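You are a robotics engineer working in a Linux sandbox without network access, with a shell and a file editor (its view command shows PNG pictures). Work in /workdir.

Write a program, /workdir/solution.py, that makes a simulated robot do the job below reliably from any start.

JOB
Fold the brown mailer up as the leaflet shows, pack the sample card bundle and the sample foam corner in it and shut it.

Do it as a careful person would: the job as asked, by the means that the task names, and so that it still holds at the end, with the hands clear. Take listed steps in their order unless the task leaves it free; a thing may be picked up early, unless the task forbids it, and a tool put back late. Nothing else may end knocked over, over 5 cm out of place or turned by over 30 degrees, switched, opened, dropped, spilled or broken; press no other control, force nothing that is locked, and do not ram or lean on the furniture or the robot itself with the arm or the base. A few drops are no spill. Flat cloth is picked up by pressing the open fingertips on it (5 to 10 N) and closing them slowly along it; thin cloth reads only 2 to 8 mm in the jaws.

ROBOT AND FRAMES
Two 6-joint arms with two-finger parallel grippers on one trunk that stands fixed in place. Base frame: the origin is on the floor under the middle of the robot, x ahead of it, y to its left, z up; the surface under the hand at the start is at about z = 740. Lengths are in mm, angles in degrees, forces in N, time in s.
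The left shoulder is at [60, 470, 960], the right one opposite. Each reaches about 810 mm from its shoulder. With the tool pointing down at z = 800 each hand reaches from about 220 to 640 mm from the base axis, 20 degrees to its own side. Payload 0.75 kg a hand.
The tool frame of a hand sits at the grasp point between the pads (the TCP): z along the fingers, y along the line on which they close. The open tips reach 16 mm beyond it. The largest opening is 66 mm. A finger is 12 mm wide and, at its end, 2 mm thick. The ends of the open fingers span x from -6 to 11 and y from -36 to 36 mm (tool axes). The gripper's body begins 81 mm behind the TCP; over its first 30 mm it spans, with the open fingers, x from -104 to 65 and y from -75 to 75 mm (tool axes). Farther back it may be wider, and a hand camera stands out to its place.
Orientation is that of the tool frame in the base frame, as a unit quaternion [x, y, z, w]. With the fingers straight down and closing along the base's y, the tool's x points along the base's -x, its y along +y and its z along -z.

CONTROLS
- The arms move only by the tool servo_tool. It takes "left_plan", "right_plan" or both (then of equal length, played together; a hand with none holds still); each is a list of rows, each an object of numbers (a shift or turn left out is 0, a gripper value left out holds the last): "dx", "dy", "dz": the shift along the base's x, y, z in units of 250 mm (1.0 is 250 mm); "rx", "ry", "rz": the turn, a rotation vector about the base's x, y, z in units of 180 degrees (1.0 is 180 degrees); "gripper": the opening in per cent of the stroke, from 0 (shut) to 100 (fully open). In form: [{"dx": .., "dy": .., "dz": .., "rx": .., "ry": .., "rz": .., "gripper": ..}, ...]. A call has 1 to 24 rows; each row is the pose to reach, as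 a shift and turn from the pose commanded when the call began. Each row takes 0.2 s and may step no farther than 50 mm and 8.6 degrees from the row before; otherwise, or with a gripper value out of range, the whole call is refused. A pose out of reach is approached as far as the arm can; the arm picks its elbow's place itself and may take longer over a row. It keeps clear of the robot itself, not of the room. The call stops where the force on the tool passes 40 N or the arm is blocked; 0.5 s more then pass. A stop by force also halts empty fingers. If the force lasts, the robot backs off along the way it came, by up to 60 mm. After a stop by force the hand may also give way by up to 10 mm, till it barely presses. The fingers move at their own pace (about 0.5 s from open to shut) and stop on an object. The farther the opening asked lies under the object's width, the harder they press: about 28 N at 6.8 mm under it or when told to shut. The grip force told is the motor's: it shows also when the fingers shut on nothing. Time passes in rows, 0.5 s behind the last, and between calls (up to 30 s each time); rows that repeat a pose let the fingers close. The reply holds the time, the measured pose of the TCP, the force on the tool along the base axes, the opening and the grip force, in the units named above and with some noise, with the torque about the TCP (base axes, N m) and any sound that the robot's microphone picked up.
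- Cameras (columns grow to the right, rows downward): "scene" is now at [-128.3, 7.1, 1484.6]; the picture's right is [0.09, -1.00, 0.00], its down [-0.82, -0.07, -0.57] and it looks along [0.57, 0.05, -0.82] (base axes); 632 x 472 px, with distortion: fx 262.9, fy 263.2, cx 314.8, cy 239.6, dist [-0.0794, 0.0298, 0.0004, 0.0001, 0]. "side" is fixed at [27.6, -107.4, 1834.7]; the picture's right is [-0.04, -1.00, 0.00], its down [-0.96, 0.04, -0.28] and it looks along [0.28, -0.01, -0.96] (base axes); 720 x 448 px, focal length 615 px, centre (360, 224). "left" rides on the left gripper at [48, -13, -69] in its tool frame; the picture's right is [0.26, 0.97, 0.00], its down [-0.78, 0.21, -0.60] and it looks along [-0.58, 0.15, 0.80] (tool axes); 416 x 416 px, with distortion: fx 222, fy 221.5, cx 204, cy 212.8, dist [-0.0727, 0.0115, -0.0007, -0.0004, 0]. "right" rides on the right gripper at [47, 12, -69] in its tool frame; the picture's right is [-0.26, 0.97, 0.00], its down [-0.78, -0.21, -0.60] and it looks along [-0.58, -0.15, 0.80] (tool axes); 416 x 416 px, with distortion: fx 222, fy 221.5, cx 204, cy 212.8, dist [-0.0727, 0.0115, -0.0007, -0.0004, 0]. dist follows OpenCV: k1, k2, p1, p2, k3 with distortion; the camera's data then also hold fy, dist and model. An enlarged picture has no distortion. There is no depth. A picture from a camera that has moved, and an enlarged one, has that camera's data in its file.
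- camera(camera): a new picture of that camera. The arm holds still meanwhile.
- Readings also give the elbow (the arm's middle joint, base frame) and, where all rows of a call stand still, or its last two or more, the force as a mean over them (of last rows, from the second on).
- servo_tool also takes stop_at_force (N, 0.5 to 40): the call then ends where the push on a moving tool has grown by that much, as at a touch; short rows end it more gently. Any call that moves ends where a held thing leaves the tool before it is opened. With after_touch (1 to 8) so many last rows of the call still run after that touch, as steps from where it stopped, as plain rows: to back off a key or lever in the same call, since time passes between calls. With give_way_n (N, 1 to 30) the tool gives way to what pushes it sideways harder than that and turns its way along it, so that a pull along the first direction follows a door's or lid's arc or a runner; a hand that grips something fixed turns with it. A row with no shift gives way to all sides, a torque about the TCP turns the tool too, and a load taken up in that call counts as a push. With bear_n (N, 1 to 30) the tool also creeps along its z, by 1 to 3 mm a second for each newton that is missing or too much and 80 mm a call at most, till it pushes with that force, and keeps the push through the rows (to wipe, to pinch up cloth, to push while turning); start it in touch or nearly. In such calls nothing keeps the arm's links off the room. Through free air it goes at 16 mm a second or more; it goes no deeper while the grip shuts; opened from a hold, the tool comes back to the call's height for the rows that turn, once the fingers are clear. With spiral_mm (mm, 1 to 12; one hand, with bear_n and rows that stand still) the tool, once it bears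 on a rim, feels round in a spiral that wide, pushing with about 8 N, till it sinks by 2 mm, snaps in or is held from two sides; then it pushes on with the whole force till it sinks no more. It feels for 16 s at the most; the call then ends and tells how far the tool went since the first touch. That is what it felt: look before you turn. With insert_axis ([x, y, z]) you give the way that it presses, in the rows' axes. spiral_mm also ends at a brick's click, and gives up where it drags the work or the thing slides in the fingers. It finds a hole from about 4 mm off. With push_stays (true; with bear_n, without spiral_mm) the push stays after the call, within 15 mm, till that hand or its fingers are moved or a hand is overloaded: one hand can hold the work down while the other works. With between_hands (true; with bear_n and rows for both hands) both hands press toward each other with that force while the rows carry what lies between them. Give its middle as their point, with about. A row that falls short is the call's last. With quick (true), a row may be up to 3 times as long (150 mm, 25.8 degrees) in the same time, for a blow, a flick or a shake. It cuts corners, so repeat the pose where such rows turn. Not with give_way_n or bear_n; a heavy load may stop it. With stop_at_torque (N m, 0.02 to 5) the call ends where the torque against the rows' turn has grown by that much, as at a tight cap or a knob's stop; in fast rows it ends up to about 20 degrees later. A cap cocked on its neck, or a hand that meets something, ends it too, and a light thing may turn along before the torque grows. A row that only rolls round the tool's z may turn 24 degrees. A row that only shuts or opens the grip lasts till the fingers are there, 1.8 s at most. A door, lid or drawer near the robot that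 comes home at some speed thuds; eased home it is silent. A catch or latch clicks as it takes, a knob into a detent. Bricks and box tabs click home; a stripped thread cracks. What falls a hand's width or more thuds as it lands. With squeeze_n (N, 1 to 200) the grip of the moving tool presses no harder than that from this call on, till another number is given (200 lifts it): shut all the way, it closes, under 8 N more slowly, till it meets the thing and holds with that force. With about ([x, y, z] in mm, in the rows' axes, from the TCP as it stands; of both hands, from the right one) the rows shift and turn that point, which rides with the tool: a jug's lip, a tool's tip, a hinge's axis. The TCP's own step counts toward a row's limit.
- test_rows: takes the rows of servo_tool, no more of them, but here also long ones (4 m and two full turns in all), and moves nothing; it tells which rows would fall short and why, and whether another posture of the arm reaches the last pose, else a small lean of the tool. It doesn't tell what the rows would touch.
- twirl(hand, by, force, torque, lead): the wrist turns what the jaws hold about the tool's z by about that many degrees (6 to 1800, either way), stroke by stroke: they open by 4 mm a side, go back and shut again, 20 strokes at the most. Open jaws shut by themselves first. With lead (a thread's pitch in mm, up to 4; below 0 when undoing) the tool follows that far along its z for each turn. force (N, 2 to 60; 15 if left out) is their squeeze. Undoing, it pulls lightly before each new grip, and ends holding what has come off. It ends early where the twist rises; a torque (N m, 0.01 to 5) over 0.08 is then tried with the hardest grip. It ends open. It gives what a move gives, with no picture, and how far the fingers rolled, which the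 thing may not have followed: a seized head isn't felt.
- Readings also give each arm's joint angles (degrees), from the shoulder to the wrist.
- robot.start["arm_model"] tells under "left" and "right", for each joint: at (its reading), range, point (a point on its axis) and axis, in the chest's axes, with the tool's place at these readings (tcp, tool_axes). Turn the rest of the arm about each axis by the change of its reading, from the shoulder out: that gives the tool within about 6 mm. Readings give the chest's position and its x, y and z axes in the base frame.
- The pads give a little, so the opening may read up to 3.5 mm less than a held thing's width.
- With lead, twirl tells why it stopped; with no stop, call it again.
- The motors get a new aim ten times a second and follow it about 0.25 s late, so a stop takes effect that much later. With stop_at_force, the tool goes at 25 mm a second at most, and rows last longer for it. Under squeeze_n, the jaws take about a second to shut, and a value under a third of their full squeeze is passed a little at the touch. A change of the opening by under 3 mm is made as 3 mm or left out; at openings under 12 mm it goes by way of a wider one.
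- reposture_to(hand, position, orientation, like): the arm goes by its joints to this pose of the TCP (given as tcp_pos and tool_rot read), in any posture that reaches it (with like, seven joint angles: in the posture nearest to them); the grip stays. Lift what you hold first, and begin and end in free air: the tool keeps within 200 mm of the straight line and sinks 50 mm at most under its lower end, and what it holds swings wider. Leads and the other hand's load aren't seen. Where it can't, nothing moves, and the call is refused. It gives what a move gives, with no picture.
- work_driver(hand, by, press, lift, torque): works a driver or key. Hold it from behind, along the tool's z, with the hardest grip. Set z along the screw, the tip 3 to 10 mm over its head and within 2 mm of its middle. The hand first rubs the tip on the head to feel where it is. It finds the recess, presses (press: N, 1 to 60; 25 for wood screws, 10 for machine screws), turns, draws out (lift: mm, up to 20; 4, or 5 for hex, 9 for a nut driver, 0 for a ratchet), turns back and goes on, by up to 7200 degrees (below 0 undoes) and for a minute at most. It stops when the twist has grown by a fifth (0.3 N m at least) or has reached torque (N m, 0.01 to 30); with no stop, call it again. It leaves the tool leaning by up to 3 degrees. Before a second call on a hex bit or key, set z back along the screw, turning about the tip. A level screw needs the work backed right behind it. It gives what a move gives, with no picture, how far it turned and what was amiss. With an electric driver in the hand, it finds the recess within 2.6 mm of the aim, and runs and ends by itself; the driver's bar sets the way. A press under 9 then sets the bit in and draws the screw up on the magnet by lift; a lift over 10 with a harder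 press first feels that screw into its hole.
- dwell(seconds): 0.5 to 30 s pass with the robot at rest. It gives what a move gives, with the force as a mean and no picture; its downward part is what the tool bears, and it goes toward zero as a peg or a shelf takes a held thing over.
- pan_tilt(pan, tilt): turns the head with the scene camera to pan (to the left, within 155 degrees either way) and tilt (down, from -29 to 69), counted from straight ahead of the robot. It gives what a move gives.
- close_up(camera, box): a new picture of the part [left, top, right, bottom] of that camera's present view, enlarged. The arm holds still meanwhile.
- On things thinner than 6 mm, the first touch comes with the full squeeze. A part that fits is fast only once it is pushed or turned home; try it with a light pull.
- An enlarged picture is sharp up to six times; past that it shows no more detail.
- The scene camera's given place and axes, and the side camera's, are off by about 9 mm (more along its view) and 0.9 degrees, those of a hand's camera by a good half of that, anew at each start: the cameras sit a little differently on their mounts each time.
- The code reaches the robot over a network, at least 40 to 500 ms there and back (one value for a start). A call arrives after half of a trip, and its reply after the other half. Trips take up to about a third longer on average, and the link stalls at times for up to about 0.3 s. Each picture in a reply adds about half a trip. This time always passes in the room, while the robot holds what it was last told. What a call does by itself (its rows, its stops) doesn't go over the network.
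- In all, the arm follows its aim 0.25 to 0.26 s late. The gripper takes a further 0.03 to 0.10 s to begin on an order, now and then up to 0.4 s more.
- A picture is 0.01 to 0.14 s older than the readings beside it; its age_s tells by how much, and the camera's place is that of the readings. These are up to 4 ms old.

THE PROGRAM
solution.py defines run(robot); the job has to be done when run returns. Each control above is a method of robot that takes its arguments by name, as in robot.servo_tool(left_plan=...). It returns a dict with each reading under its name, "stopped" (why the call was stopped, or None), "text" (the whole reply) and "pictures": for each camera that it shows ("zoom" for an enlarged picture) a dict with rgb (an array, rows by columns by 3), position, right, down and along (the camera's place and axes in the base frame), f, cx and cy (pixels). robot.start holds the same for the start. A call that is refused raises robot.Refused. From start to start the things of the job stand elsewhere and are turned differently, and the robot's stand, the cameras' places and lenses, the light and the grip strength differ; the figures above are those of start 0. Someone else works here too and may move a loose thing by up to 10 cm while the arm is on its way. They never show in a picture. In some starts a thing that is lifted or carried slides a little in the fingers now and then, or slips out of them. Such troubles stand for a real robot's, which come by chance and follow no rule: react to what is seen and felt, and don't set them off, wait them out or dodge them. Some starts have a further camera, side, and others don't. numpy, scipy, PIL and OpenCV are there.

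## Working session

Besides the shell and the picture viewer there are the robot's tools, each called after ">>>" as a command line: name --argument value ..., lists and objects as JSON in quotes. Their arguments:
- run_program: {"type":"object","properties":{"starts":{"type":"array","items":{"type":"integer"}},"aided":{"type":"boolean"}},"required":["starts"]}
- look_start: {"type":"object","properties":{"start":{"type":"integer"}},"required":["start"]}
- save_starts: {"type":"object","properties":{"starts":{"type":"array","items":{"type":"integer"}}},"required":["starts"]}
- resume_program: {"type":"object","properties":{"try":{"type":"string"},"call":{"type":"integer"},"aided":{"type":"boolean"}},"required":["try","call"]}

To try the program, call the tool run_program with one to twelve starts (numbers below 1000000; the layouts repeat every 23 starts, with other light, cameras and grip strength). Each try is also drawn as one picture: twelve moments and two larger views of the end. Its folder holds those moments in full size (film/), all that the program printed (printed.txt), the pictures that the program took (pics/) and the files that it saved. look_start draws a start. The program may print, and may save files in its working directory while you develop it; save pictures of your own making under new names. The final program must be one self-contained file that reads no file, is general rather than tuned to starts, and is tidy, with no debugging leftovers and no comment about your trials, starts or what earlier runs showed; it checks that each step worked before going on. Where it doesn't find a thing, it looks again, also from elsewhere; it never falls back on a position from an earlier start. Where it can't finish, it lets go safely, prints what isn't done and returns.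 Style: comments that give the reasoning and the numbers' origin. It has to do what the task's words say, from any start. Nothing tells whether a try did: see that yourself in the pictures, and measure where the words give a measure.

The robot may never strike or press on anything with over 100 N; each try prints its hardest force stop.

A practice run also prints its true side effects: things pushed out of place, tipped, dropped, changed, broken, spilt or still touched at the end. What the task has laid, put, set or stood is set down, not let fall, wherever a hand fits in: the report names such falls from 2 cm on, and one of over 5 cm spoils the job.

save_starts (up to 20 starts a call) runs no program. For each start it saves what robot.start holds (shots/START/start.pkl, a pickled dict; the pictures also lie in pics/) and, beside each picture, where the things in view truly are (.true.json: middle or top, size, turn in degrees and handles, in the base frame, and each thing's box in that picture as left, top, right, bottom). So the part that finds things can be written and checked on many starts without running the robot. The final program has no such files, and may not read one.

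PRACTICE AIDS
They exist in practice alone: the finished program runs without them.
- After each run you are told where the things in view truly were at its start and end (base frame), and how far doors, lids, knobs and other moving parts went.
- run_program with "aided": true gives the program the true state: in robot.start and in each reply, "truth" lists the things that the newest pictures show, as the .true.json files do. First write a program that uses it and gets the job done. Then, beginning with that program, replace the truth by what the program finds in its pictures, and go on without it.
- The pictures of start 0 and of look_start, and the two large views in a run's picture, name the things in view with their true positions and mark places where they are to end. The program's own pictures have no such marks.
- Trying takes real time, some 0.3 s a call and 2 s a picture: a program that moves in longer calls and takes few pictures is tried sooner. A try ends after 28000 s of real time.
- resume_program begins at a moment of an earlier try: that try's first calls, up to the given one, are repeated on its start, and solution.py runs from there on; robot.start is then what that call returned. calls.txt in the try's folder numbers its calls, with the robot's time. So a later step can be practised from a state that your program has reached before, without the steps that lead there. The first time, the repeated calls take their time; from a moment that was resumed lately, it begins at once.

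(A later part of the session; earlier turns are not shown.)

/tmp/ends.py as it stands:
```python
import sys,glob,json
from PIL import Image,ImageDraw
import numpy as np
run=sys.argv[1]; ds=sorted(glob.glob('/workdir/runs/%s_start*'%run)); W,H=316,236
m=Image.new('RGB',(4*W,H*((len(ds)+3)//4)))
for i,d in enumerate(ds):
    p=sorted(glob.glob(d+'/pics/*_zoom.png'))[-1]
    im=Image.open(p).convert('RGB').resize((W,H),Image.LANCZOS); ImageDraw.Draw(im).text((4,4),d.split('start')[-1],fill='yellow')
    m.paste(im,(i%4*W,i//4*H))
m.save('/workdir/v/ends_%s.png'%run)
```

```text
truly, parts that move: brown mailer right inner wall turns from 90 (shut) to 0 (open) degrees: 0 at the start, 0 to 128.2 on the way, 85.3 at the end; brown mailer right wall top turns from 90 (shut) to 0 (open) degrees: 0 at the start, -0.7 to 95 on the way, 94 at the end; brown mailer right outer wall turns from 90 (shut) to 0 (open) degrees: -0 at the start, -0 to 90.5 on the way, 89.6 at the end; brown mailer right back ear turns from 90 (shut) to 0 (open) degrees: 0 at the start, -3.3 to 157 on the way, 89.5 at the end; brown mailer left outer wall turns from 90 (shut) to 0 (open) degrees: -0 at the start, -0.1 to 90.5 on the way, 89.6 at the end; brown mailer left back ear turns from 90 (shut) to 0 (open) degrees: 0 at the start, -2.9 to 155.6 on the way, 89.5 at the end; brown mailer left wall top turns from 90 (shut) to 0 (open) degrees: 0 at the start, -0.5 to 95 on the way, 93.8 at the end; brown mailer left inner wall turns from 90 (shut) to 0 (open) degrees: 0 at the start, 0 to 134.2 on the way, 85.6 at the end
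The mailer is folded, packed and shut.

start 707: the program ran to its end; ended at 1430 s after 772 calls; force stops 1, the hardest at 40 N; side effects: none; picture: runs/129_start707/film.png
truly, at the start (base frame, mm): brown mailer middle [248.0, 89.0, 741.0], turned -111.0 degrees; sample card bundle middle [371.0, 436.0, 748.0], turned 152.0 degrees; brown mailer inside top [252.0, 88.0, 743.0], turned -111.0 degrees; sample foam corner middle [351.0, -303.0, 748.0], turned -146.0 degrees; brown mailer right back ear middle [288.0, -49.0, 741.0], turned to 0.0 degrees (shut 90.0, open 0.0); brown mailer right outer wall middle [204.0, -28.0, 741.0], turned to -0.0 degrees (shut 90.0, open 0.0); brown mailer right wall top middle [192.0, -61.0, 741.0], turned to 0.0 degrees (shut 90.0, open 0.0); brown mailer right lid wing middle [374.0, -71.0, 741.0], turned to 0.0 degrees (shut 90.0, open 0.0); brown mailer back wall middle [330.0, 58.0, 741.0], turned to -0.0 degrees (shut 90.0, open 0.0); brown mailer right inner wall middle [180.0, -93.0, 741.0], turned to 0.0 degrees (shut 90.0, open 0.0); brown mailer lid middle [411.0, 28.0, 741.0], turned to -0.0 degrees (shut 90.0, open 0.0); brown mailer front wall middle [166.0, 120.0, 741.0], turned to 0.0 degrees (shut 90.0, open 0.0); brown mailer tuck flap middle [489.0, -1.0, 741.0], turned to -0.0 degrees (shut 90.0, open 0.0); brown mailer left back ear middle [369.0, 166.0, 741.0], turned to 0.0 degrees (shut 90.0, open 0.0); brown mailer left inner wall middle [316.0, 271.0, 741.0], turned to 0.0 degrees (shut 90.0, open 0.0); brown mailer left lid wing middle [448.0, 126.0, 741.0], turned to 0.0 degrees (shut 90.0, open 0.0)
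truly, at the end (base frame, mm): brown mailer middle [346.0, 6.0, 741.0], turned -89.0 degrees; sample card bundle middle [347.0, 44.0, 751.0], turned 88.0 degrees; brown mailer inside top [350.0, 6.0, 743.0], turned -89.0 degrees; sample foam corner middle [339.0, -16.0, 751.0], turned -92.0 degrees; brown mailer left wall top middle [345.0, 97.0, 804.0], turned to 93.9 degrees (shut 90.0, open 0.0); brown mailer right wall top middle [347.0, -84.0, 804.0], turned to 94.0 degrees (shut 90.0, open 0.0); brown mailer left outer wall middle [345.0, 100.0, 773.0], turned to 89.6 degrees (shut 90.0, open 0.0); brown mailer left front ear middle [314.0, 96.0, 772.0], turned to 89.5 degrees (shut 90.0, open 0.0); brown mailer left inner wall middle [345.0, 93.0, 773.0], turned to 85.4 degrees (shut 90.0, open 0.0); brown mailer right outer wall middle [347.0, -87.0, 773.0], turned to 89.6 degrees (shut 90.0, open 0.0); brown mailer left back ear middle [376.0, 97.0, 771.0], turned to 89.5 degrees (shut 90.0, open 0.0); brown mailer left lid wing middle [347.0, 83.0, 780.0], turned to 103.3 degrees (shut 90.0, open 0.0); brown mailer right inner wall middle [347.0, -80.0, 773.0], turned to 85.3 degrees (shut 90.0, open 0.0); mailer leaflet middle [610.0, -227.0, 873.0], turned -95.0 degrees; brown mailer right lid wing middle [348.0, -74.0, 779.0], turned to 93.4 degrees (shut 90.0, open 0.0); brown mailer right back ear middle [378.0, -83.0, 771.0], turned to 89.5 degrees (shut 90.0, open 0.0)
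truly, parts that move: brown mailer right back ear turns from 90 (shut) to 0 (open) degrees: 0 at the start, -5.2 to 157.4 on the way, 89.5 at the end; brown mailer right outer wall turns from 90 (shut) to 0 (open) degrees: -0 at the start, -1.7 to 90.5 on the way, 89.6 at the end; brown mailer right wall top turns from 90 (shut) to 0 (open) degrees: 0 at the start, -13.9 to 95 on the way, 94 at the end; brown mailer right lid wing turns from 90 (shut) to 0 (open) degrees: 0 at the start, -3.9 to 172 on the way, 93.4 at the end; brown mailer back wall turns from 90 (shut) to 0 (open) degrees: -0 at the start, -0.3 to 123.1 on the way, 91 at the end; brown mailer right inner wall turns from 90 (shut) to 0 (open) degrees: 0 at the start, -0.2 to 134.9 on the way, 85.3 at the end; brown mailer lid turns from 90 (shut) to 0 (open) degrees: -0 at the start, -12.2 to 91.4 on the way, 91.4 at the end; brown mailer front wall turns from 90 (shut) to 0 (open) degrees: 0 at the start, -0.4 to 155.4 on the way, 89.4 at the end
The mailer is folded, packed and shut.

start 708: the program ran to its end; ended at 1376 s after 743 calls; force stops 0; side effects: none; picture: runs/129_start708/film.png
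truly, at the start (base frame, mm): brown mailer middle [326.0, -28.0, 741.0], turned -123.0 degrees; sample card bundle middle [570.0, 274.0, 748.0], turned -39.0 degrees; brown mailer inside top [329.0, -30.0, 743.0], turned -123.0 degrees; sample foam corner middle [451.0, -327.0, 748.0], turned -56.0 degrees; brown mailer right back ear middle [335.0, -172.0, 741.0], turned to 0.0 degrees (shut 90.0, open 0.0); brown mailer right lid wing middle [414.0, -212.0, 741.0], turned to 0.0 degrees (shut 90.0, open 0.0); brown mailer back wall middle [399.0, -77.0, 741.0], turned to -0.0 degrees (shut 90.0, open 0.0); brown mailer lid middle [471.0, -124.0, 741.0], turned to -0.0 degrees (shut 90.0, open 0.0); brown mailer right outer wall middle [257.0, -132.0, 741.0], turned to -0.0 degrees (shut 90.0, open 0.0); brown mailer right wall top middle [238.0, -161.0, 741.0], turned to 0.0 degrees (shut 90.0, open 0.0); brown mailer right inner wall middle [219.0, -190.0, 741.0], turned to 0.0 degrees (shut 90.0, open 0.0); brown mailer tuck flap middle [540.0, -170.0, 741.0], turned to -0.0 degrees (shut 90.0, open 0.0); brown mailer right front ear middle [190.0, -76.0, 741.0], turned to -0.0 degrees (shut 90.0, open 0.0); brown mailer left lid wing middle [530.0, -37.0, 741.0], turned to 0.0 degrees (shut 90.0, open 0.0); brown mailer left back ear middle [462.0, 20.0, 741.0], turned to 0.0 degrees (shut 90.0, open 0.0); brown mailer front wall middle [253.0, 20.0, 741.0], turned to 0.0 degrees (shut 90.0, open 0.0)
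truly, at the end (base frame, mm): brown mailer middle [345.0, 10.0, 741.0], turned -91.0 degrees; sample card bundle middle [348.0, 47.0, 751.0], turned -93.0 degrees; brown mailer inside top [349.0, 10.0, 743.0], turned -91.0 degrees; sample foam corner middle [336.0, -15.0, 751.0], turned -90.0 degrees; brown mailer left wall top middle [347.0, 100.0, 804.0], turned to 93.9 degrees (shut 90.0, open 0.0); brown mailer left front ear middle [315.0, 101.0, 772.0], turned to 89.5 degrees (shut 90.0, open 0.0); brown mailer left outer wall middle [347.0, 104.0, 773.0], turned to 89.6 degrees (shut 90.0, open 0.0); brown mailer right wall top middle [344.0, -80.0, 804.0], turned to 94.1 degrees (shut 90.0, open 0.0); brown mailer left inner wall middle [347.0, 97.0, 773.0], turned to 85.4 degrees (shut 90.0, open 0.0); brown mailer left back ear middle [378.0, 100.0, 771.0], turned to 89.5 degrees (shut 90.0, open 0.0); brown mailer right outer wall middle [344.0, -83.0, 773.0], turned to 89.6 degrees (shut 90.0, open 0.0); brown mailer left lid wing middle [348.0, 87.0, 780.0], turned to 103.3 degrees (shut 90.0, open 0.0); brown mailer right front ear middle [312.0, -79.0, 772.0], turned to 89.5 degrees (shut 90.0, open 0.0); brown mailer right inner wall middle [344.0, -76.0, 773.0], turned to 85.2 degrees (shut 90.0, open 0.0); brown mailer right back ear middle [375.0, -80.0, 771.0], turned to 89.5 degrees (shut 90.0, open 0.0); brown mailer right lid wing middle [345.0, -70.0, 779.0], turned to 93.9 degrees (shut 90.0, open 0.0)
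truly, parts that move: brown mailer right back ear turns from 90 (shut) to 0 (open) degrees: 0 at the start, -2.9 to 156.5 on the way, 89.5 at the end; brown mailer right lid wing turns from 90 (shut) to 0 (open) degrees: 0 at the start, -4 to 172 on the way, 93.9 at the end; brown mailer back wall turns from 90 (shut) to 0 (open) degrees: -0 at the start, -0.3 to 121.7 on the way, 89.6 at the end; brown mailer lid turns from 90 (shut) to 0 (open) degrees: -0 at the start, -11.8 to 91.4 on the way, 91.4 at the end; brown mailer right outer wall turns from 90 (shut) to 0 (open) degrees: -0 at the start, -0 to 90.5 on the way, 89.6 at the end; brown mailer right wall top turns from 90 (shut) to 0 (open) degrees: 0 at the start, -0.5 to 95 on the way, 94.1 at the end; brown mailer right inner wall turns from 90 (shut) to 0 (open) degrees: 0 at the start, 0 to 129.9 on the way, 85.2 at the end; brown mailer tuck flap turns from 90 (shut) to 0 (open) degrees: -0 at the start, -0 to 124.4 on the way, 88.2 at the end
The mailer is folded, packed and shut.

start 709: the program ran to its end; ended at 1632 s after 769 calls; force stops 1, the hardest at 44 N; side effects: none; picture: runs/129_start709/film.png
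truly, at the start (base frame, mm): brown mailer middle [312.0, -130.0, 741.0], turned -77.0 degrees; sample card bundle middle [450.0, 192.0, 748.0], turned -41.0 degrees; brown mailer inside top [316.0, -129.0, 743.0], turned -77.0 degrees; sample foam corner middle [393.0, -464.0, 748.0], turned -72.0 degrees; brown mailer right inner wall middle [355.0, -320.0, 741.0], turned to 0.0 degrees (shut 90.0, open 0.0); brown mailer right wall top middle [347.0, -286.0, 741.0], turned to 0.0 degrees (shut 90.0, open 0.0); brown mailer right outer wall middle [339.0, -252.0, 741.0], turned to -0.0 degrees (shut 90.0, open 0.0); brown mailer right back ear middle [422.0, -223.0, 741.0], turned to 0.0 degrees (shut 90.0, open 0.0); brown mailer left wall top middle [276.0, 26.0, 741.0], turned to 0.0 degrees (shut 90.0, open 0.0); brown mailer left outer wall middle [284.0, -8.0, 741.0], turned to -0.0 degrees (shut 90.0, open 0.0); brown mailer right front ear middle [253.0, -262.0, 741.0], turned to -0.0 degrees (shut 90.0, open 0.0); brown mailer left inner wall middle [269.0, 59.0, 741.0], turned to 0.0 degrees (shut 90.0, open 0.0); brown mailer left back ear middle [371.0, 1.0, 741.0], turned to 0.0 degrees (shut 90.0, open 0.0); brown mailer left front ear middle [202.0, -37.0, 741.0], turned to -0.0 degrees (shut 90.0, open 0.0); brown mailer right lid wing middle [505.0, -195.0, 741.0], turned to 0.0 degrees (shut 90.0, open 0.0); brown mailer back wall middle [398.0, -111.0, 741.0], turned to -0.0 degrees (shut 90.0, open 0.0)
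truly, at the end (base frame, mm): brown mailer middle [353.0, 9.0, 741.0], turned -90.0 degrees; sample card bundle middle [356.0, 46.0, 751.0], turned -94.0 degrees; brown mailer inside top [357.0, 10.0, 743.0], turned -90.0 degrees; sample foam corner middle [357.0, -19.0, 751.0], turned 173.0 degrees; brown mailer left wall top middle [352.0, 100.0, 804.0], turned to 94.0 degrees (shut 90.0, open 0.0); brown mailer right wall top middle [353.0, -81.0, 804.0], turned to 94.0 degrees (shut 90.0, open 0.0); brown mailer left outer wall middle [352.0, 103.0, 773.0], turned to 89.6 degrees (shut 90.0, open 0.0); brown mailer left front ear middle [320.0, 99.0, 772.0], turned to 89.5 degrees (shut 90.0, open 0.0); brown mailer left inner wall middle [352.0, 96.0, 773.0], turned to 85.3 degrees (shut 90.0, open 0.0); brown mailer left back ear middle [383.0, 100.0, 771.0], turned to 89.5 degrees (shut 90.0, open 0.0); brown mailer right outer wall middle [353.0, -84.0, 773.0], turned to 89.6 degrees (shut 90.0, open 0.0); brown mailer right front ear middle [321.0, -81.0, 772.0], turned to 89.5 degrees (shut 90.0, open 0.0); brown mailer left lid wing middle [353.0, 86.0, 780.0], turned to 103.3 degrees (shut 90.0, open 0.0); brown mailer right inner wall middle [353.0, -77.0, 773.0], turned to 85.3 degrees (shut 90.0, open 0.0); brown mailer right lid wing middle [354.0, -71.0, 779.0], turned to 94.9 degrees (shut 90.0, open 0.0); brown mailer right back ear middle [384.0, -80.0, 771.0], turned to 89.5 degrees (shut 90.0, open 0.0)
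truly, parts that move: brown mailer right inner wall turns from 90 (shut) to 0 (open) degrees: 0 at the start, 0 to 128.7 on the way, 85.3 at the end; brown mailer right wall top turns from 90 (shut) to 0 (open) degrees: 0 at the start, -0.8 to 95.1 on the way, 94 at the end; brown mailer right outer wall turns from 90 (shut) to 0 (open) degrees: -0 at the start, -0 to 90.6 on the way, 89.6 at the end; brown mailer right back ear turns from 90 (shut) to 0 (open) degrees: 0 at the start, -4.3 to 156.9 on the way, 89.5 at the end; brown mailer left wall top turns from 90 (shut) to 0 (open) degrees: 0 at the start, -0.4 to 95 on the way, 94 at the end; brown mailer left outer wall turns from 90 (shut) to 0 (open) degrees: -0 at the start, -0 to 90.5 on the way, 89.6 at the end; brown mailer right front ear turns from 90 (shut) to 0 (open) degrees: -0 at the start, -62.4 to 168.1 on the way, 89.5 at the end; brown mailer left inner wall turns from 90 (shut) to 0 (open) degrees: 0 at the start, 0 to 133.4 on the way, 85.3 at the end
The mailer is folded, packed and shut.

start 710: the program ran to its end; ended at 1313 s after 716 calls; force stops 2, the hardest at 41 N; side effects: none; picture: runs/129_start710/film.png
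truly, at the start (base frame, mm): brown mailer middle [302.0, 71.0, 741.0], turned -92.0 degrees; sample card bundle middle [420.0, 401.0, 748.0], turned -49.0 degrees; brown mailer inside top [306.0, 71.0, 743.0], turned -92.0 degrees; sample foam corner middle [455.0, -177.0, 748.0], turned 13.0 degrees; brown mailer right wall top middle [297.0, -89.0, 741.0], turned to 0.0 degrees (shut 90.0, open 0.0); brown mailer right back ear middle [385.0, -46.0, 741.0], turned to 0.0 degrees (shut 90.0, open 0.0); brown mailer right outer wall middle [298.0, -54.0, 741.0], turned to -0.0 degrees (shut 90.0, open 0.0); brown mailer right inner wall middle [296.0, -123.0, 741.0], turned to 0.0 degrees (shut 90.0, open 0.0); brown mailer right lid wing middle [474.0, -40.0, 741.0], turned to 0.0 degrees (shut 90.0, open 0.0); brown mailer right front ear middle [212.0, -41.0, 741.0], turned to -0.0 degrees (shut 90.0, open 0.0); brown mailer left inner wall middle [308.0, 265.0, 741.0], turned to 0.0 degrees (shut 90.0, open 0.0); brown mailer back wall middle [390.0, 68.0, 741.0], turned to -0.0 degrees (shut 90.0, open 0.0); brown mailer left wall top middle [307.0, 231.0, 741.0], turned to 0.0 degrees (shut 90.0, open 0.0); brown mailer left outer wall middle [306.0, 196.0, 741.0], turned to -0.0 degrees (shut 90.0, open 0.0); brown mailer left back ear middle [392.0, 183.0, 741.0], turned to 0.0 degrees (shut 90.0, open 0.0); brown mailer lid middle [477.0, 66.0, 741.0], turned to -0.0 degrees (shut 90.0, open 0.0)
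truly, at the end (base frame, mm): brown mailer middle [346.0, 9.0, 741.0], turned -88.0 degrees; sample card bundle middle [345.0, 47.0, 751.0], turned -90.0 degrees; brown mailer inside top [350.0, 9.0, 743.0], turned -88.0 degrees; sample foam corner middle [341.0, -15.0, 751.0], turned -88.0 degrees; brown mailer left wall top middle [343.0, 100.0, 804.0], turned to 94.0 degrees (shut 90.0, open 0.0); brown mailer right wall top middle [348.0, -81.0, 804.0], turned to 94.0 degrees (shut 90.0, open 0.0); brown mailer left outer wall middle [343.0, 103.0, 773.0], turned to 89.6 degrees (shut 90.0, open 0.0); brown mailer left front ear middle [311.0, 99.0, 772.0], turned to 89.5 degrees (shut 90.0, open 0.0); brown mailer left inner wall middle [343.0, 96.0, 773.0], turned to 85.4 degrees (shut 90.0, open 0.0); brown mailer right outer wall middle [348.0, -84.0, 773.0], turned to 89.6 degrees (shut 90.0, open 0.0); brown mailer right front ear middle [317.0, -82.0, 772.0], turned to 89.5 degrees (shut 90.0, open 0.0); brown mailer left back ear middle [374.0, 100.0, 771.0], turned to 89.5 degrees (shut 90.0, open 0.0); brown mailer left lid wing middle [344.0, 86.0, 780.0], turned to 103.3 degrees (shut 90.0, open 0.0); brown mailer right inner wall middle [348.0, -77.0, 773.0], turned to 85.3 degrees (shut 90.0, open 0.0); brown mailer right lid wing middle [349.0, -71.0, 779.0], turned to 93.5 degrees (shut 90.0, open 0.0); brown mailer right back ear middle [379.0, -80.0, 771.0], turned to 89.5 degrees (shut 90.0, open 0.0)
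truly, parts that move: brown mailer right wall top turns from 90 (shut) to 0 (open) degrees: 0 at the start, -0.9 to 95 on the way, 94 at the end; brown mailer right back ear turns from 90 (shut) to 0 (open) degrees: 0 at the start, -4.5 to 154.8 on the way, 89.5 at the end; brown mailer right outer wall turns from 90 (shut) to 0 (open) degrees: -0 at the start, -0 to 90.5 on the way, 89.6 at the end; brown mailer right inner wall turns from 90 (shut) to 0 (open) degrees: 0 at the start, 0 to 129.1 on the way, 85.3 at the end; brown mailer right lid wing turns from 90 (shut) to 0 (open) degrees: 0 at the start, -3.6 to 172 on the way, 93.5 at the end; brown mailer right front ear turns from 90 (shut) to 0 (open) degrees: -0 at the start, -47.8 to 168 on the way, 89.5 at the end; brown mailer left inner wall turns from 90 (shut) to 0 (open) degrees: 0 at the start, -0.6 to 135.3 on the way, 85.4 at the end; brown mailer back wall turns from 90 (shut) to 0 (open) degrees: -0 at the start, -0.1 to 128.7 on the way, 90.4 at the end
The mailer is folded, packed and shut.

start 711: the program ran to its end; ended at 1321 s after 728 calls; force stops 1, the hardest at 40 N; side effects: none; picture: runs/129_start711/film.png
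truly, at the start (base frame, mm): brown mailer middle [279.0, -58.0, 741.0], turned -113.0 degrees; sample card bundle middle [534.0, 138.0, 748.0], turned -76.0 degrees; brown mailer inside top [282.0, -60.0, 743.0], turned -113.0 degrees; sample foam corner middle [305.0, -322.0, 748.0], turned -94.0 degrees; brown mailer left front ear middle [244.0, 81.0, 741.0], turned to -0.0 degrees (shut 90.0, open 0.0); brown mailer left outer wall middle [328.0, 57.0, 741.0], turned to -0.0 degrees (shut 90.0, open 0.0); brown mailer left wall top middle [341.0, 89.0, 741.0], turned to 0.0 degrees (shut 90.0, open 0.0); brown mailer left inner wall middle [355.0, 120.0, 741.0], turned to 0.0 degrees (shut 90.0, open 0.0); brown mailer front wall middle [198.0, -24.0, 741.0], turned to 0.0 degrees (shut 90.0, open 0.0); brown mailer left back ear middle [403.0, 14.0, 741.0], turned to 0.0 degrees (shut 90.0, open 0.0); brown mailer right lid wing middle [398.0, -224.0, 741.0], turned to 0.0 degrees (shut 90.0, open 0.0); brown mailer right back ear middle [313.0, -198.0, 741.0], turned to 0.0 degrees (shut 90.0, open 0.0); brown mailer back wall middle [360.0, -93.0, 741.0], turned to -0.0 degrees (shut 90.0, open 0.0); brown mailer right outer wall middle [230.0, -173.0, 741.0], turned to -0.0 degrees (shut 90.0, open 0.0); brown mailer right wall top middle [216.0, -205.0, 741.0], turned to 0.0 degrees (shut 90.0, open 0.0); brown mailer lid middle [439.0, -127.0, 741.0], turned to -0.0 degrees (shut 90.0, open 0.0)
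truly, at the end (base frame, mm): brown mailer middle [356.0, 11.0, 741.0], turned -89.0 degrees; sample card bundle middle [355.0, 47.0, 751.0], turned -90.0 degrees; brown mailer inside top [360.0, 11.0, 743.0], turned -89.0 degrees; sample foam corner middle [347.0, -14.0, 751.0], turned -89.0 degrees; brown mailer left wall top middle [354.0, 102.0, 804.0], turned to 93.9 degrees (shut 90.0, open 0.0); brown mailer left outer wall middle [354.0, 105.0, 773.0], turned to 89.6 degrees (shut 90.0, open 0.0); brown mailer right wall top middle [358.0, -79.0, 804.0], turned to 93.8 degrees (shut 90.0, open 0.0); brown mailer left front ear middle [322.0, 101.0, 772.0], turned to 89.5 degrees (shut 90.0, open 0.0); brown mailer left inner wall middle [354.0, 98.0, 773.0], turned to 85.4 degrees (shut 90.0, open 0.0); brown mailer left back ear middle [385.0, 102.0, 771.0], turned to 89.5 degrees (shut 90.0, open 0.0); brown mailer left lid wing middle [355.0, 88.0, 780.0], turned to 103.3 degrees (shut 90.0, open 0.0); brown mailer right outer wall middle [358.0, -82.0, 773.0], turned to 89.6 degrees (shut 90.0, open 0.0); brown mailer right front ear middle [326.0, -80.0, 772.0], turned to 89.5 degrees (shut 90.0, open 0.0); brown mailer right inner wall middle [358.0, -75.0, 773.0], turned to 85.5 degrees (shut 90.0, open 0.0); mailer leaflet middle [667.0, -366.0, 873.0], turned -88.0 degrees; brown mailer right lid wing middle [359.0, -69.0, 779.0], turned to 93.5 degrees (shut 90.0, open 0.0)
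truly, parts that move: brown mailer left front ear turns from 90 (shut) to 0 (open) degrees: -0 at the start, -53.4 to 167.6 on the way, 89.5 at the end; brown mailer left outer wall turns from 90 (shut) to 0 (open) degrees: -0 at the start, -0 to 90.5 on the way, 89.6 at the end; brown mailer left wall top turns from 90 (shut) to 0 (open) degrees: 0 at the start, -0.9 to 95 on the way, 93.9 at the end; brown mailer left inner wall turns from 90 (shut) to 0 (open) degrees: 0 at the start, 0 to 135.6 on the way, 85.4 at the end; brown mailer front wall turns from 90 (shut) to 0 (open) degrees: 0 at the start, 0 to 155 on the way, 89.3 at the end; brown mailer left back ear turns from 90 (shut) to 0 (open) degrees: 0 at the start, -1.8 to 154.4 on the way, 89.5 at the end; brown mailer right lid wing turns from 90 (shut) to 0 (open) degrees: 0 at the start, -3.1 to 172 on the way, 93.5 at the end; brown mailer right back ear turns from 90 (shut) to 0 (open) degrees: 0 at the start, -2 to 157.8 on the way, 89.5 at the end
The mailer is folded, packed and shut.

start 712: the program ran to its end; ended at 1379 s after 725 calls; force stops 0; side effects: none; picture: runs/129_start712/film.png
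truly, at the start (base frame, mm): brown mailer middle [274.0, -75.0, 741.0], turned -64.0 degrees; sample card bundle middle [377.0, 243.0, 748.0], turned 7.0 degrees; brown mailer inside top [277.0, -73.0, 743.0], turned -64.0 degrees; sample foam corner middle [284.0, -391.0, 748.0], turned -101.0 degrees; brown mailer right wall top middle [344.0, -219.0, 741.0], turned to 0.0 degrees (shut 90.0, open 0.0); brown mailer right inner wall middle [358.0, -249.0, 741.0], turned to 0.0 degrees (shut 90.0, open 0.0); brown mailer right outer wall middle [328.0, -187.0, 741.0], turned to -0.0 degrees (shut 90.0, open 0.0); brown mailer right back ear middle [402.0, -140.0, 741.0], turned to 0.0 degrees (shut 90.0, open 0.0); brown mailer left back ear middle [301.0, 67.0, 741.0], turned to 0.0 degrees (shut 90.0, open 0.0); brown mailer left lid wing middle [385.0, 96.0, 741.0], turned to 0.0 degrees (shut 90.0, open 0.0); brown mailer right front ear middle [246.0, -216.0, 741.0], turned to -0.0 degrees (shut 90.0, open 0.0); brown mailer back wall middle [353.0, -36.0, 741.0], turned to -0.0 degrees (shut 90.0, open 0.0); brown mailer lid middle [431.0, 1.0, 741.0], turned to -0.0 degrees (shut 90.0, open 0.0); brown mailer left outer wall middle [219.0, 38.0, 741.0], turned to -0.0 degrees (shut 90.0, open 0.0); brown mailer left wall top middle [204.0, 69.0, 741.0], turned to 0.0 degrees (shut 90.0, open 0.0); brown mailer right lid wing middle [477.0, -93.0, 741.0], turned to 0.0 degrees (shut 90.0, open 0.0)
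truly, at the end (base frame, mm): brown mailer middle [348.0, 1.0, 741.0], turned -92.0 degrees; sample card bundle middle [354.0, 35.0, 751.0], turned -94.0 degrees; brown mailer inside top [352.0, 1.0, 743.0], turned -92.0 degrees; sample foam corner middle [342.0, -25.0, 751.0], turned -93.0 degrees; mailer leaflet middle [602.0, -377.0, 873.0], turned -88.0 degrees; brown mailer left wall top middle [351.0, 91.0, 804.0], turned to 93.5 degrees (shut 90.0, open 0.0); brown mailer right wall top middle [345.0, -89.0, 804.0], turned to 93.8 degrees (shut 90.0, open 0.0); brown mailer left outer wall middle [351.0, 94.0, 773.0], turned to 89.6 degrees (shut 90.0, open 0.0); brown mailer left inner wall middle [351.0, 87.0, 773.0], turned to 85.8 degrees (shut 90.0, open 0.0); brown mailer right outer wall middle [345.0, -93.0, 773.0], turned to 89.6 degrees (shut 90.0, open 0.0); brown mailer right front ear middle [314.0, -88.0, 772.0], turned to 89.5 degrees (shut 90.0, open 0.0); brown mailer left back ear middle [382.0, 90.0, 771.0], turned to 89.5 degrees (shut 90.0, open 0.0); brown mailer left lid wing middle [352.0, 78.0, 780.0], turned to 103.3 degrees (shut 90.0, open 0.0); brown mailer right inner wall middle [346.0, -85.0, 773.0], turned to 85.5 degrees (shut 90.0, open 0.0); brown mailer right back ear middle [376.0, -90.0, 771.0], turned to 89.5 degrees (shut 90.0, open 0.0); brown mailer right lid wing middle [347.0, -79.0, 779.0], turned to 93.8 degrees (shut 90.0, open 0.0)
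truly, parts that move: brown mailer right wall top turns from 90 (shut) to 0 (open) degrees: 0 at the start, -0.5 to 95.1 on the way, 93.8 at the end; brown mailer right inner wall turns from 90 (shut) to 0 (open) degrees: 0 at the start, 0 to 130.6 on the way, 85.5 at the end; brown mailer right outer wall turns from 90 (shut) to 0 (open) degrees: -0 at the start, -0 to 90.5 on the way, 89.6 at the end; brown mailer right back ear turns from 90 (shut) to 0 (open) degrees: 0 at the start, -4.5 to 156 on the way, 89.5 at the end; brown mailer left back ear turns from 90 (shut) to 0 (open) degrees: 0 at the start, -2.2 to 156.1 on the way, 89.5 at the end; brown mailer left lid wing turns from 90 (shut) to 0 (open) degrees: 0 at the start, -13.9 to 172 on the way, 103.3 at the end; brown mailer right front ear turns from 90 (shut) to 0 (open) degrees: -0 at the start, -53.4 to 172 on the way, 89.5 at the end; brown mailer back wall turns from 90 (shut) to 0 (open) degrees: -0 at the start, -0.2 to 127.5 on the way, 89.7 at the end
The mailer is folded, packed and shut.

start 713: the program ran to its end; ended at 1552 s after 696 calls; force stops 0; side effects: none; picture: runs/129_start713/film.png
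truly, at the start (base frame, mm): brown mailer middle [289.0, -76.0, 741.0], turned -112.0 degrees; sample card bundle middle [326.0, 258.0, 748.0], turned 141.0 degrees; brown mailer inside top [293.0, -77.0, 743.0], turned -112.0 degrees; sample foam corner middle [416.0, -374.0, 748.0], turned 79.0 degrees; brown mailer left inner wall middle [361.0, 104.0, 741.0], turned to 0.0 degrees (shut 90.0, open 0.0); brown mailer left wall top middle [348.0, 72.0, 741.0], turned to 0.0 degrees (shut 90.0, open 0.0); brown mailer left outer wall middle [335.0, 40.0, 741.0], turned to -0.0 degrees (shut 90.0, open 0.0); brown mailer right lid wing middle [412.0, -239.0, 741.0], turned to 0.0 degrees (shut 90.0, open 0.0); brown mailer left front ear middle [251.0, 63.0, 741.0], turned to -0.0 degrees (shut 90.0, open 0.0); brown mailer right back ear middle [326.0, -215.0, 741.0], turned to 0.0 degrees (shut 90.0, open 0.0); brown mailer left back ear middle [412.0, -2.0, 741.0], turned to 0.0 degrees (shut 90.0, open 0.0); brown mailer lid middle [451.0, -141.0, 741.0], turned to -0.0 degrees (shut 90.0, open 0.0); brown mailer right wall top middle [229.0, -224.0, 741.0], turned to 0.0 degrees (shut 90.0, open 0.0); brown mailer right inner wall middle [216.0, -256.0, 741.0], turned to 0.0 degrees (shut 90.0, open 0.0); brown mailer right outer wall middle [242.0, -192.0, 741.0], turned to -0.0 degrees (shut 90.0, open 0.0); brown mailer back wall middle [371.0, -109.0, 741.0], turned to -0.0 degrees (shut 90.0, open 0.0)
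truly, at the end (base frame, mm): brown mailer middle [348.0, 7.0, 741.0], turned -93.0 degrees; sample card bundle middle [352.0, 46.0, 751.0], turned -96.0 degrees; brown mailer inside top [352.0, 7.0, 743.0], turned -93.0 degrees; sample foam corner middle [357.0, -16.0, 751.0], turned 173.0 degrees; brown mailer left wall top middle [352.0, 98.0, 804.0], turned to 93.7 degrees (shut 90.0, open 0.0); brown mailer right wall top middle [343.0, -83.0, 804.0], turned to 94.0 degrees (shut 90.0, open 0.0); brown mailer left front ear middle [320.0, 99.0, 772.0], turned to 89.5 degrees (shut 90.0, open 0.0); brown mailer left outer wall middle [352.0, 101.0, 773.0], turned to 89.6 degrees (shut 90.0, open 0.0); brown mailer right outer wall middle [343.0, -86.0, 773.0], turned to 89.6 degrees (shut 90.0, open 0.0); brown mailer left inner wall middle [352.0, 94.0, 773.0], turned to 85.6 degrees (shut 90.0, open 0.0); brown mailer right front ear middle [311.0, -81.0, 772.0], turned to 89.5 degrees (shut 90.0, open 0.0); mailer leaflet middle [656.0, -430.0, 873.0], turned -90.0 degrees; brown mailer right inner wall middle [343.0, -79.0, 773.0], turned to 85.3 degrees (shut 90.0, open 0.0); brown mailer right back ear middle [374.0, -84.0, 771.0], turned to 89.5 degrees (shut 90.0, open 0.0); brown mailer left back ear middle [383.0, 96.0, 771.0], turned to 89.5 degrees (shut 90.0, open 0.0); brown mailer left lid wing middle [352.0, 84.0, 780.0], turned to 103.3 degrees (shut 90.0, open 0.0)
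truly, parts that move: brown mailer left inner wall turns from 90 (shut) to 0 (open) degrees: 0 at the start, 0 to 137.2 on the way, 85.6 at the end; brown mailer left wall top turns from 90 (shut) to 0 (open) degrees: 0 at the start, -0.8 to 95 on the way, 93.7 at the end; brown mailer left outer wall turns from 90 (shut) to 0 (open) degrees: -0 at the start, -0 to 90.5 on the way, 89.6 at the end; brown mailer right lid wing turns from 90 (shut) to 0 (open) degrees: 0 at the start, -3.7 to 172 on the way, 95.1 at the end; brown mailer left front ear turns from 90 (shut) to 0 (open) degrees: -0 at the start, -72.6 to 168.9 on the way, 89.5 at the end; brown mailer right back ear turns from 90 (shut) to 0 (open) degrees: 0 at the start, -3.2 to 156.6 on the way, 89.5 at the end; brown mailer left back ear turns from 90 (shut) to 0 (open) degrees: 0 at the start, -1.1 to 154.9 on the way, 89.5 at the end; brown mailer lid turns from 90 (shut) to 0 (open) degrees: -0 at the start, -12 to 91.2 on the way, 91.2 at the end
The mailer is folded, packed and shut.

start 714: the program ran to its end; ended at 1465 s after 762 calls; force stops 1, the hardest at 40 N; side effects: none; picture: runs/129_start714/film.png
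truly, at the start (base frame, mm): brown mailer middle [302.0, 64.0, 741.0], turned -97.0 degrees; sample card bundle middle [355.0, 382.0, 748.0], turned 32.0 degrees; brown mailer inside top [306.0, 63.0, 743.0], turned -97.0 degrees; sample foam corner middle [315.0, -273.0, 748.0], turned 108.0 degrees; brown mailer left wall top middle [320.0, 222.0, 741.0], turned to 0.0 degrees (shut 90.0, open 0.0); brown mailer left outer wall middle [316.0, 188.0, 741.0], turned to -0.0 degrees (shut 90.0, open 0.0); brown mailer left back ear middle [401.0, 168.0, 741.0], turned to 0.0 degrees (shut 90.0, open 0.0); brown mailer left inner wall middle [324.0, 256.0, 741.0], turned to 0.0 degrees (shut 90.0, open 0.0); brown mailer left lid wing middle [488.0, 148.0, 741.0], turned to 0.0 degrees (shut 90.0, open 0.0); brown mailer left front ear middle [229.0, 188.0, 741.0], turned to -0.0 degrees (shut 90.0, open 0.0); brown mailer back wall middle [390.0, 54.0, 741.0], turned to -0.0 degrees (shut 90.0, open 0.0); brown mailer right wall top middle [284.0, -95.0, 741.0], turned to 0.0 degrees (shut 90.0, open 0.0); brown mailer right outer wall middle [288.0, -61.0, 741.0], turned to -0.0 degrees (shut 90.0, open 0.0); brown mailer right inner wall middle [280.0, -129.0, 741.0], turned to 0.0 degrees (shut 90.0, open 0.0); brown mailer right front ear middle [203.0, -41.0, 741.0], turned to -0.0 degrees (shut 90.0, open 0.0); brown mailer lid middle [476.0, 44.0, 741.0], turned to -0.0 degrees (shut 90.0, open 0.0)
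truly, at the end (base frame, mm): brown mailer middle [335.0, 14.0, 741.0], turned -91.0 degrees; sample card bundle middle [338.0, 54.0, 751.0], turned -94.0 degrees; brown mailer inside top [339.0, 14.0, 743.0], turned -91.0 degrees; sample foam corner middle [351.0, -26.0, 751.0], turned -91.0 degrees; brown mailer left wall top middle [336.0, 104.0, 804.0], turned to 93.9 degrees (shut 90.0, open 0.0); brown mailer left outer wall middle [336.0, 107.0, 773.0], turned to 89.6 degrees (shut 90.0, open 0.0); brown mailer left front ear middle [304.0, 104.0, 772.0], turned to 89.5 degrees (shut 90.0, open 0.0); brown mailer left inner wall middle [336.0, 100.0, 773.0], turned to 85.4 degrees (shut 90.0, open 0.0); brown mailer left back ear middle [367.0, 104.0, 771.0], turned to 89.5 degrees (shut 90.0, open 0.0); brown mailer right wall top middle [334.0, -76.0, 804.0], turned to 93.8 degrees (shut 90.0, open 0.0); brown mailer left lid wing middle [337.0, 91.0, 780.0], turned to 103.3 degrees (shut 90.0, open 0.0); brown mailer right outer wall middle [334.0, -80.0, 773.0], turned to 89.6 degrees (shut 90.0, open 0.0); brown mailer right front ear middle [302.0, -76.0, 772.0], turned to 89.5 degrees (shut 90.0, open 0.0); brown mailer right inner wall middle [334.0, -72.0, 773.0], turned to 85.6 degrees (shut 90.0, open 0.0); brown mailer right back ear middle [365.0, -77.0, 771.0], turned to 89.5 degrees (shut 90.0, open 0.0); brown mailer right lid wing middle [335.0, -67.0, 779.0], turned to 93.7 degrees (shut 90.0, open 0.0)
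truly, parts that move: brown mailer left wall top turns from 90 (shut) to 0 (open) degrees: 0 at the start, -0.4 to 95.1 on the way, 93.9 at the end; brown mailer left outer wall turns from 90 (shut) to 0 (open) degrees: -0 at the start, -0 to 90.5 on the way, 89.6 at the end; brown mailer left back ear turns from 90 (shut) to 0 (open) degrees: 0 at the start, -2.5 to 155 on the way, 89.5 at the end; brown mailer left inner wall turns from 90 (shut) to 0 (open) degrees: 0 at the start, 0 to 133.8 on the way, 85.4 at the end; brown mailer left lid wing turns from 90 (shut) to 0 (open) degrees: 0 at the start, -14.8 to 172 on the way, 103.3 at the end; brown mailer left front ear turns from 90 (shut) to 0 (open) degrees: -0 at the start, -66 to 167.5 on the way, 89.5 at the end; brown mailer back wall turns from 90 (shut) to 0 (open) degrees: -0 at the start, -2.5 to 122.4 on the way, 88.4 at the end; brown mailer right wall top turns from 90 (shut) to 0 (open) degrees: 0 at the start, -0.9 to 95 on the way, 93.8 at the end
The mailer is folded, packed and shut.

start 715: the program ran to its end; ended at 1283 s after 696 calls; force stops 0; side effects: none; picture: runs/129_start715/film.png
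truly, at the start (base frame, mm): brown mailer middle [254.0, -22.0, 741.0], turned -71.0 degrees; sample card bundle middle [280.0, 314.0, 748.0], turned 172.0 degrees; brown mailer inside top [257.0, -21.0, 743.0], turned -71.0 degrees; sample foam corner middle [371.0, -319.0, 748.0], turned 179.0 degrees; brown mailer left back ear middle [299.0, 114.0, 741.0], turned to 0.0 degrees (shut 90.0, open 0.0); brown mailer left lid wing middle [386.0, 133.0, 741.0], turned to 0.0 degrees (shut 90.0, open 0.0); brown mailer back wall middle [337.0, 6.0, 741.0], turned to -0.0 degrees (shut 90.0, open 0.0); brown mailer left outer wall middle [214.0, 96.0, 741.0], turned to -0.0 degrees (shut 90.0, open 0.0); brown mailer lid middle [419.0, 33.0, 741.0], turned to -0.0 degrees (shut 90.0, open 0.0); brown mailer left wall top middle [203.0, 129.0, 741.0], turned to 0.0 degrees (shut 90.0, open 0.0); brown mailer left inner wall middle [192.0, 162.0, 741.0], turned to 0.0 degrees (shut 90.0, open 0.0); brown mailer right outer wall middle [293.0, -141.0, 741.0], turned to -0.0 degrees (shut 90.0, open 0.0); brown mailer right back ear middle [372.0, -104.0, 741.0], turned to 0.0 degrees (shut 90.0, open 0.0); brown mailer tuck flap middle [497.0, 59.0, 741.0], turned to -0.0 degrees (shut 90.0, open 0.0); brown mailer right wall top middle [304.0, -174.0, 741.0], turned to 0.0 degrees (shut 90.0, open 0.0); brown mailer right inner wall middle [315.0, -207.0, 741.0], turned to 0.0 degrees (shut 90.0, open 0.0)
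truly, at the end (base frame, mm): brown mailer middle [343.0, 2.0, 741.0], turned -94.0 degrees; sample card bundle middle [346.0, 42.0, 751.0], turned 84.0 degrees; brown mailer inside top [347.0, 2.0, 743.0], turned -94.0 degrees; sample foam corner middle [336.0, -19.0, 751.0], turned -94.0 degrees; mailer leaflet middle [581.0, -322.0, 873.0], turned -94.0 degrees; brown mailer left wall top middle [349.0, 92.0, 804.0], turned to 93.9 degrees (shut 90.0, open 0.0); brown mailer right wall top middle [337.0, -88.0, 804.0], turned to 94.1 degrees (shut 90.0, open 0.0); brown mailer left outer wall middle [350.0, 96.0, 773.0], turned to 89.6 degrees (shut 90.0, open 0.0); brown mailer right outer wall middle [337.0, -91.0, 773.0], turned to 89.6 degrees (shut 90.0, open 0.0); brown mailer left inner wall middle [349.0, 89.0, 773.0], turned to 85.4 degrees (shut 90.0, open 0.0); brown mailer right front ear middle [305.0, -85.0, 772.0], turned to 89.5 degrees (shut 90.0, open 0.0); brown mailer right inner wall middle [337.0, -84.0, 773.0], turned to 85.2 degrees (shut 90.0, open 0.0); brown mailer right back ear middle [368.0, -90.0, 771.0], turned to 89.5 degrees (shut 90.0, open 0.0); brown mailer left back ear middle [380.0, 90.0, 771.0], turned to 89.5 degrees (shut 90.0, open 0.0); brown mailer left lid wing middle [350.0, 79.0, 780.0], turned to 103.2 degrees (shut 90.0, open 0.0); brown mailer right lid wing middle [339.0, -78.0, 779.0], turned to 93.8 degrees (shut 90.0, open 0.0)
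truly, parts that move: brown mailer left back ear turns from 90 (shut) to 0 (open) degrees: 0 at the start, -1.6 to 153.6 on the way, 89.5 at the end; brown mailer left lid wing turns from 90 (shut) to 0 (open) degrees: 0 at the start, -14.5 to 172 on the way, 103.2 at the end; brown mailer back wall turns from 90 (shut) to 0 (open) degrees: -0 at the start, -0 to 124.4 on the way, 90.1 at the end; brown mailer left outer wall turns from 90 (shut) to 0 (open) degrees: -0 at the start, -0 to 90.5 on the way, 89.6 at the end; brown mailer lid turns from 90 (shut) to 0 (open) degrees: -0 at the start, -14 to 91.3 on the way, 91.3 at the end; brown mailer left wall top turns from 90 (shut) to 0 (open) degrees: 0 at the start, -0.5 to 95 on the way, 93.9 at the end; brown mailer left inner wall turns from 90 (shut) to 0 (open) degrees: 0 at the start, 0 to 138.3 on the way, 85.4 at the end; brown mailer right outer wall turns from 90 (shut) to 0 (open) degrees: -0 at the start, -0 to 90.4 on the way, 89.6 at the end
The mailer is folded, packed and shut.
```

```bash
cd /workdir; sed -i "s|p=sorted(glob.glob(d+'/pics/\*_zoom.png'))\[-1\]|p=max(glob.glob(d+'/pics/*_zoom.png'),key=lambda f:int(f.split('/')[-1].split('_')[0]))|" /tmp/ends.py; python3 /tmp/ends.py 129
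```

```text
(no output)
```

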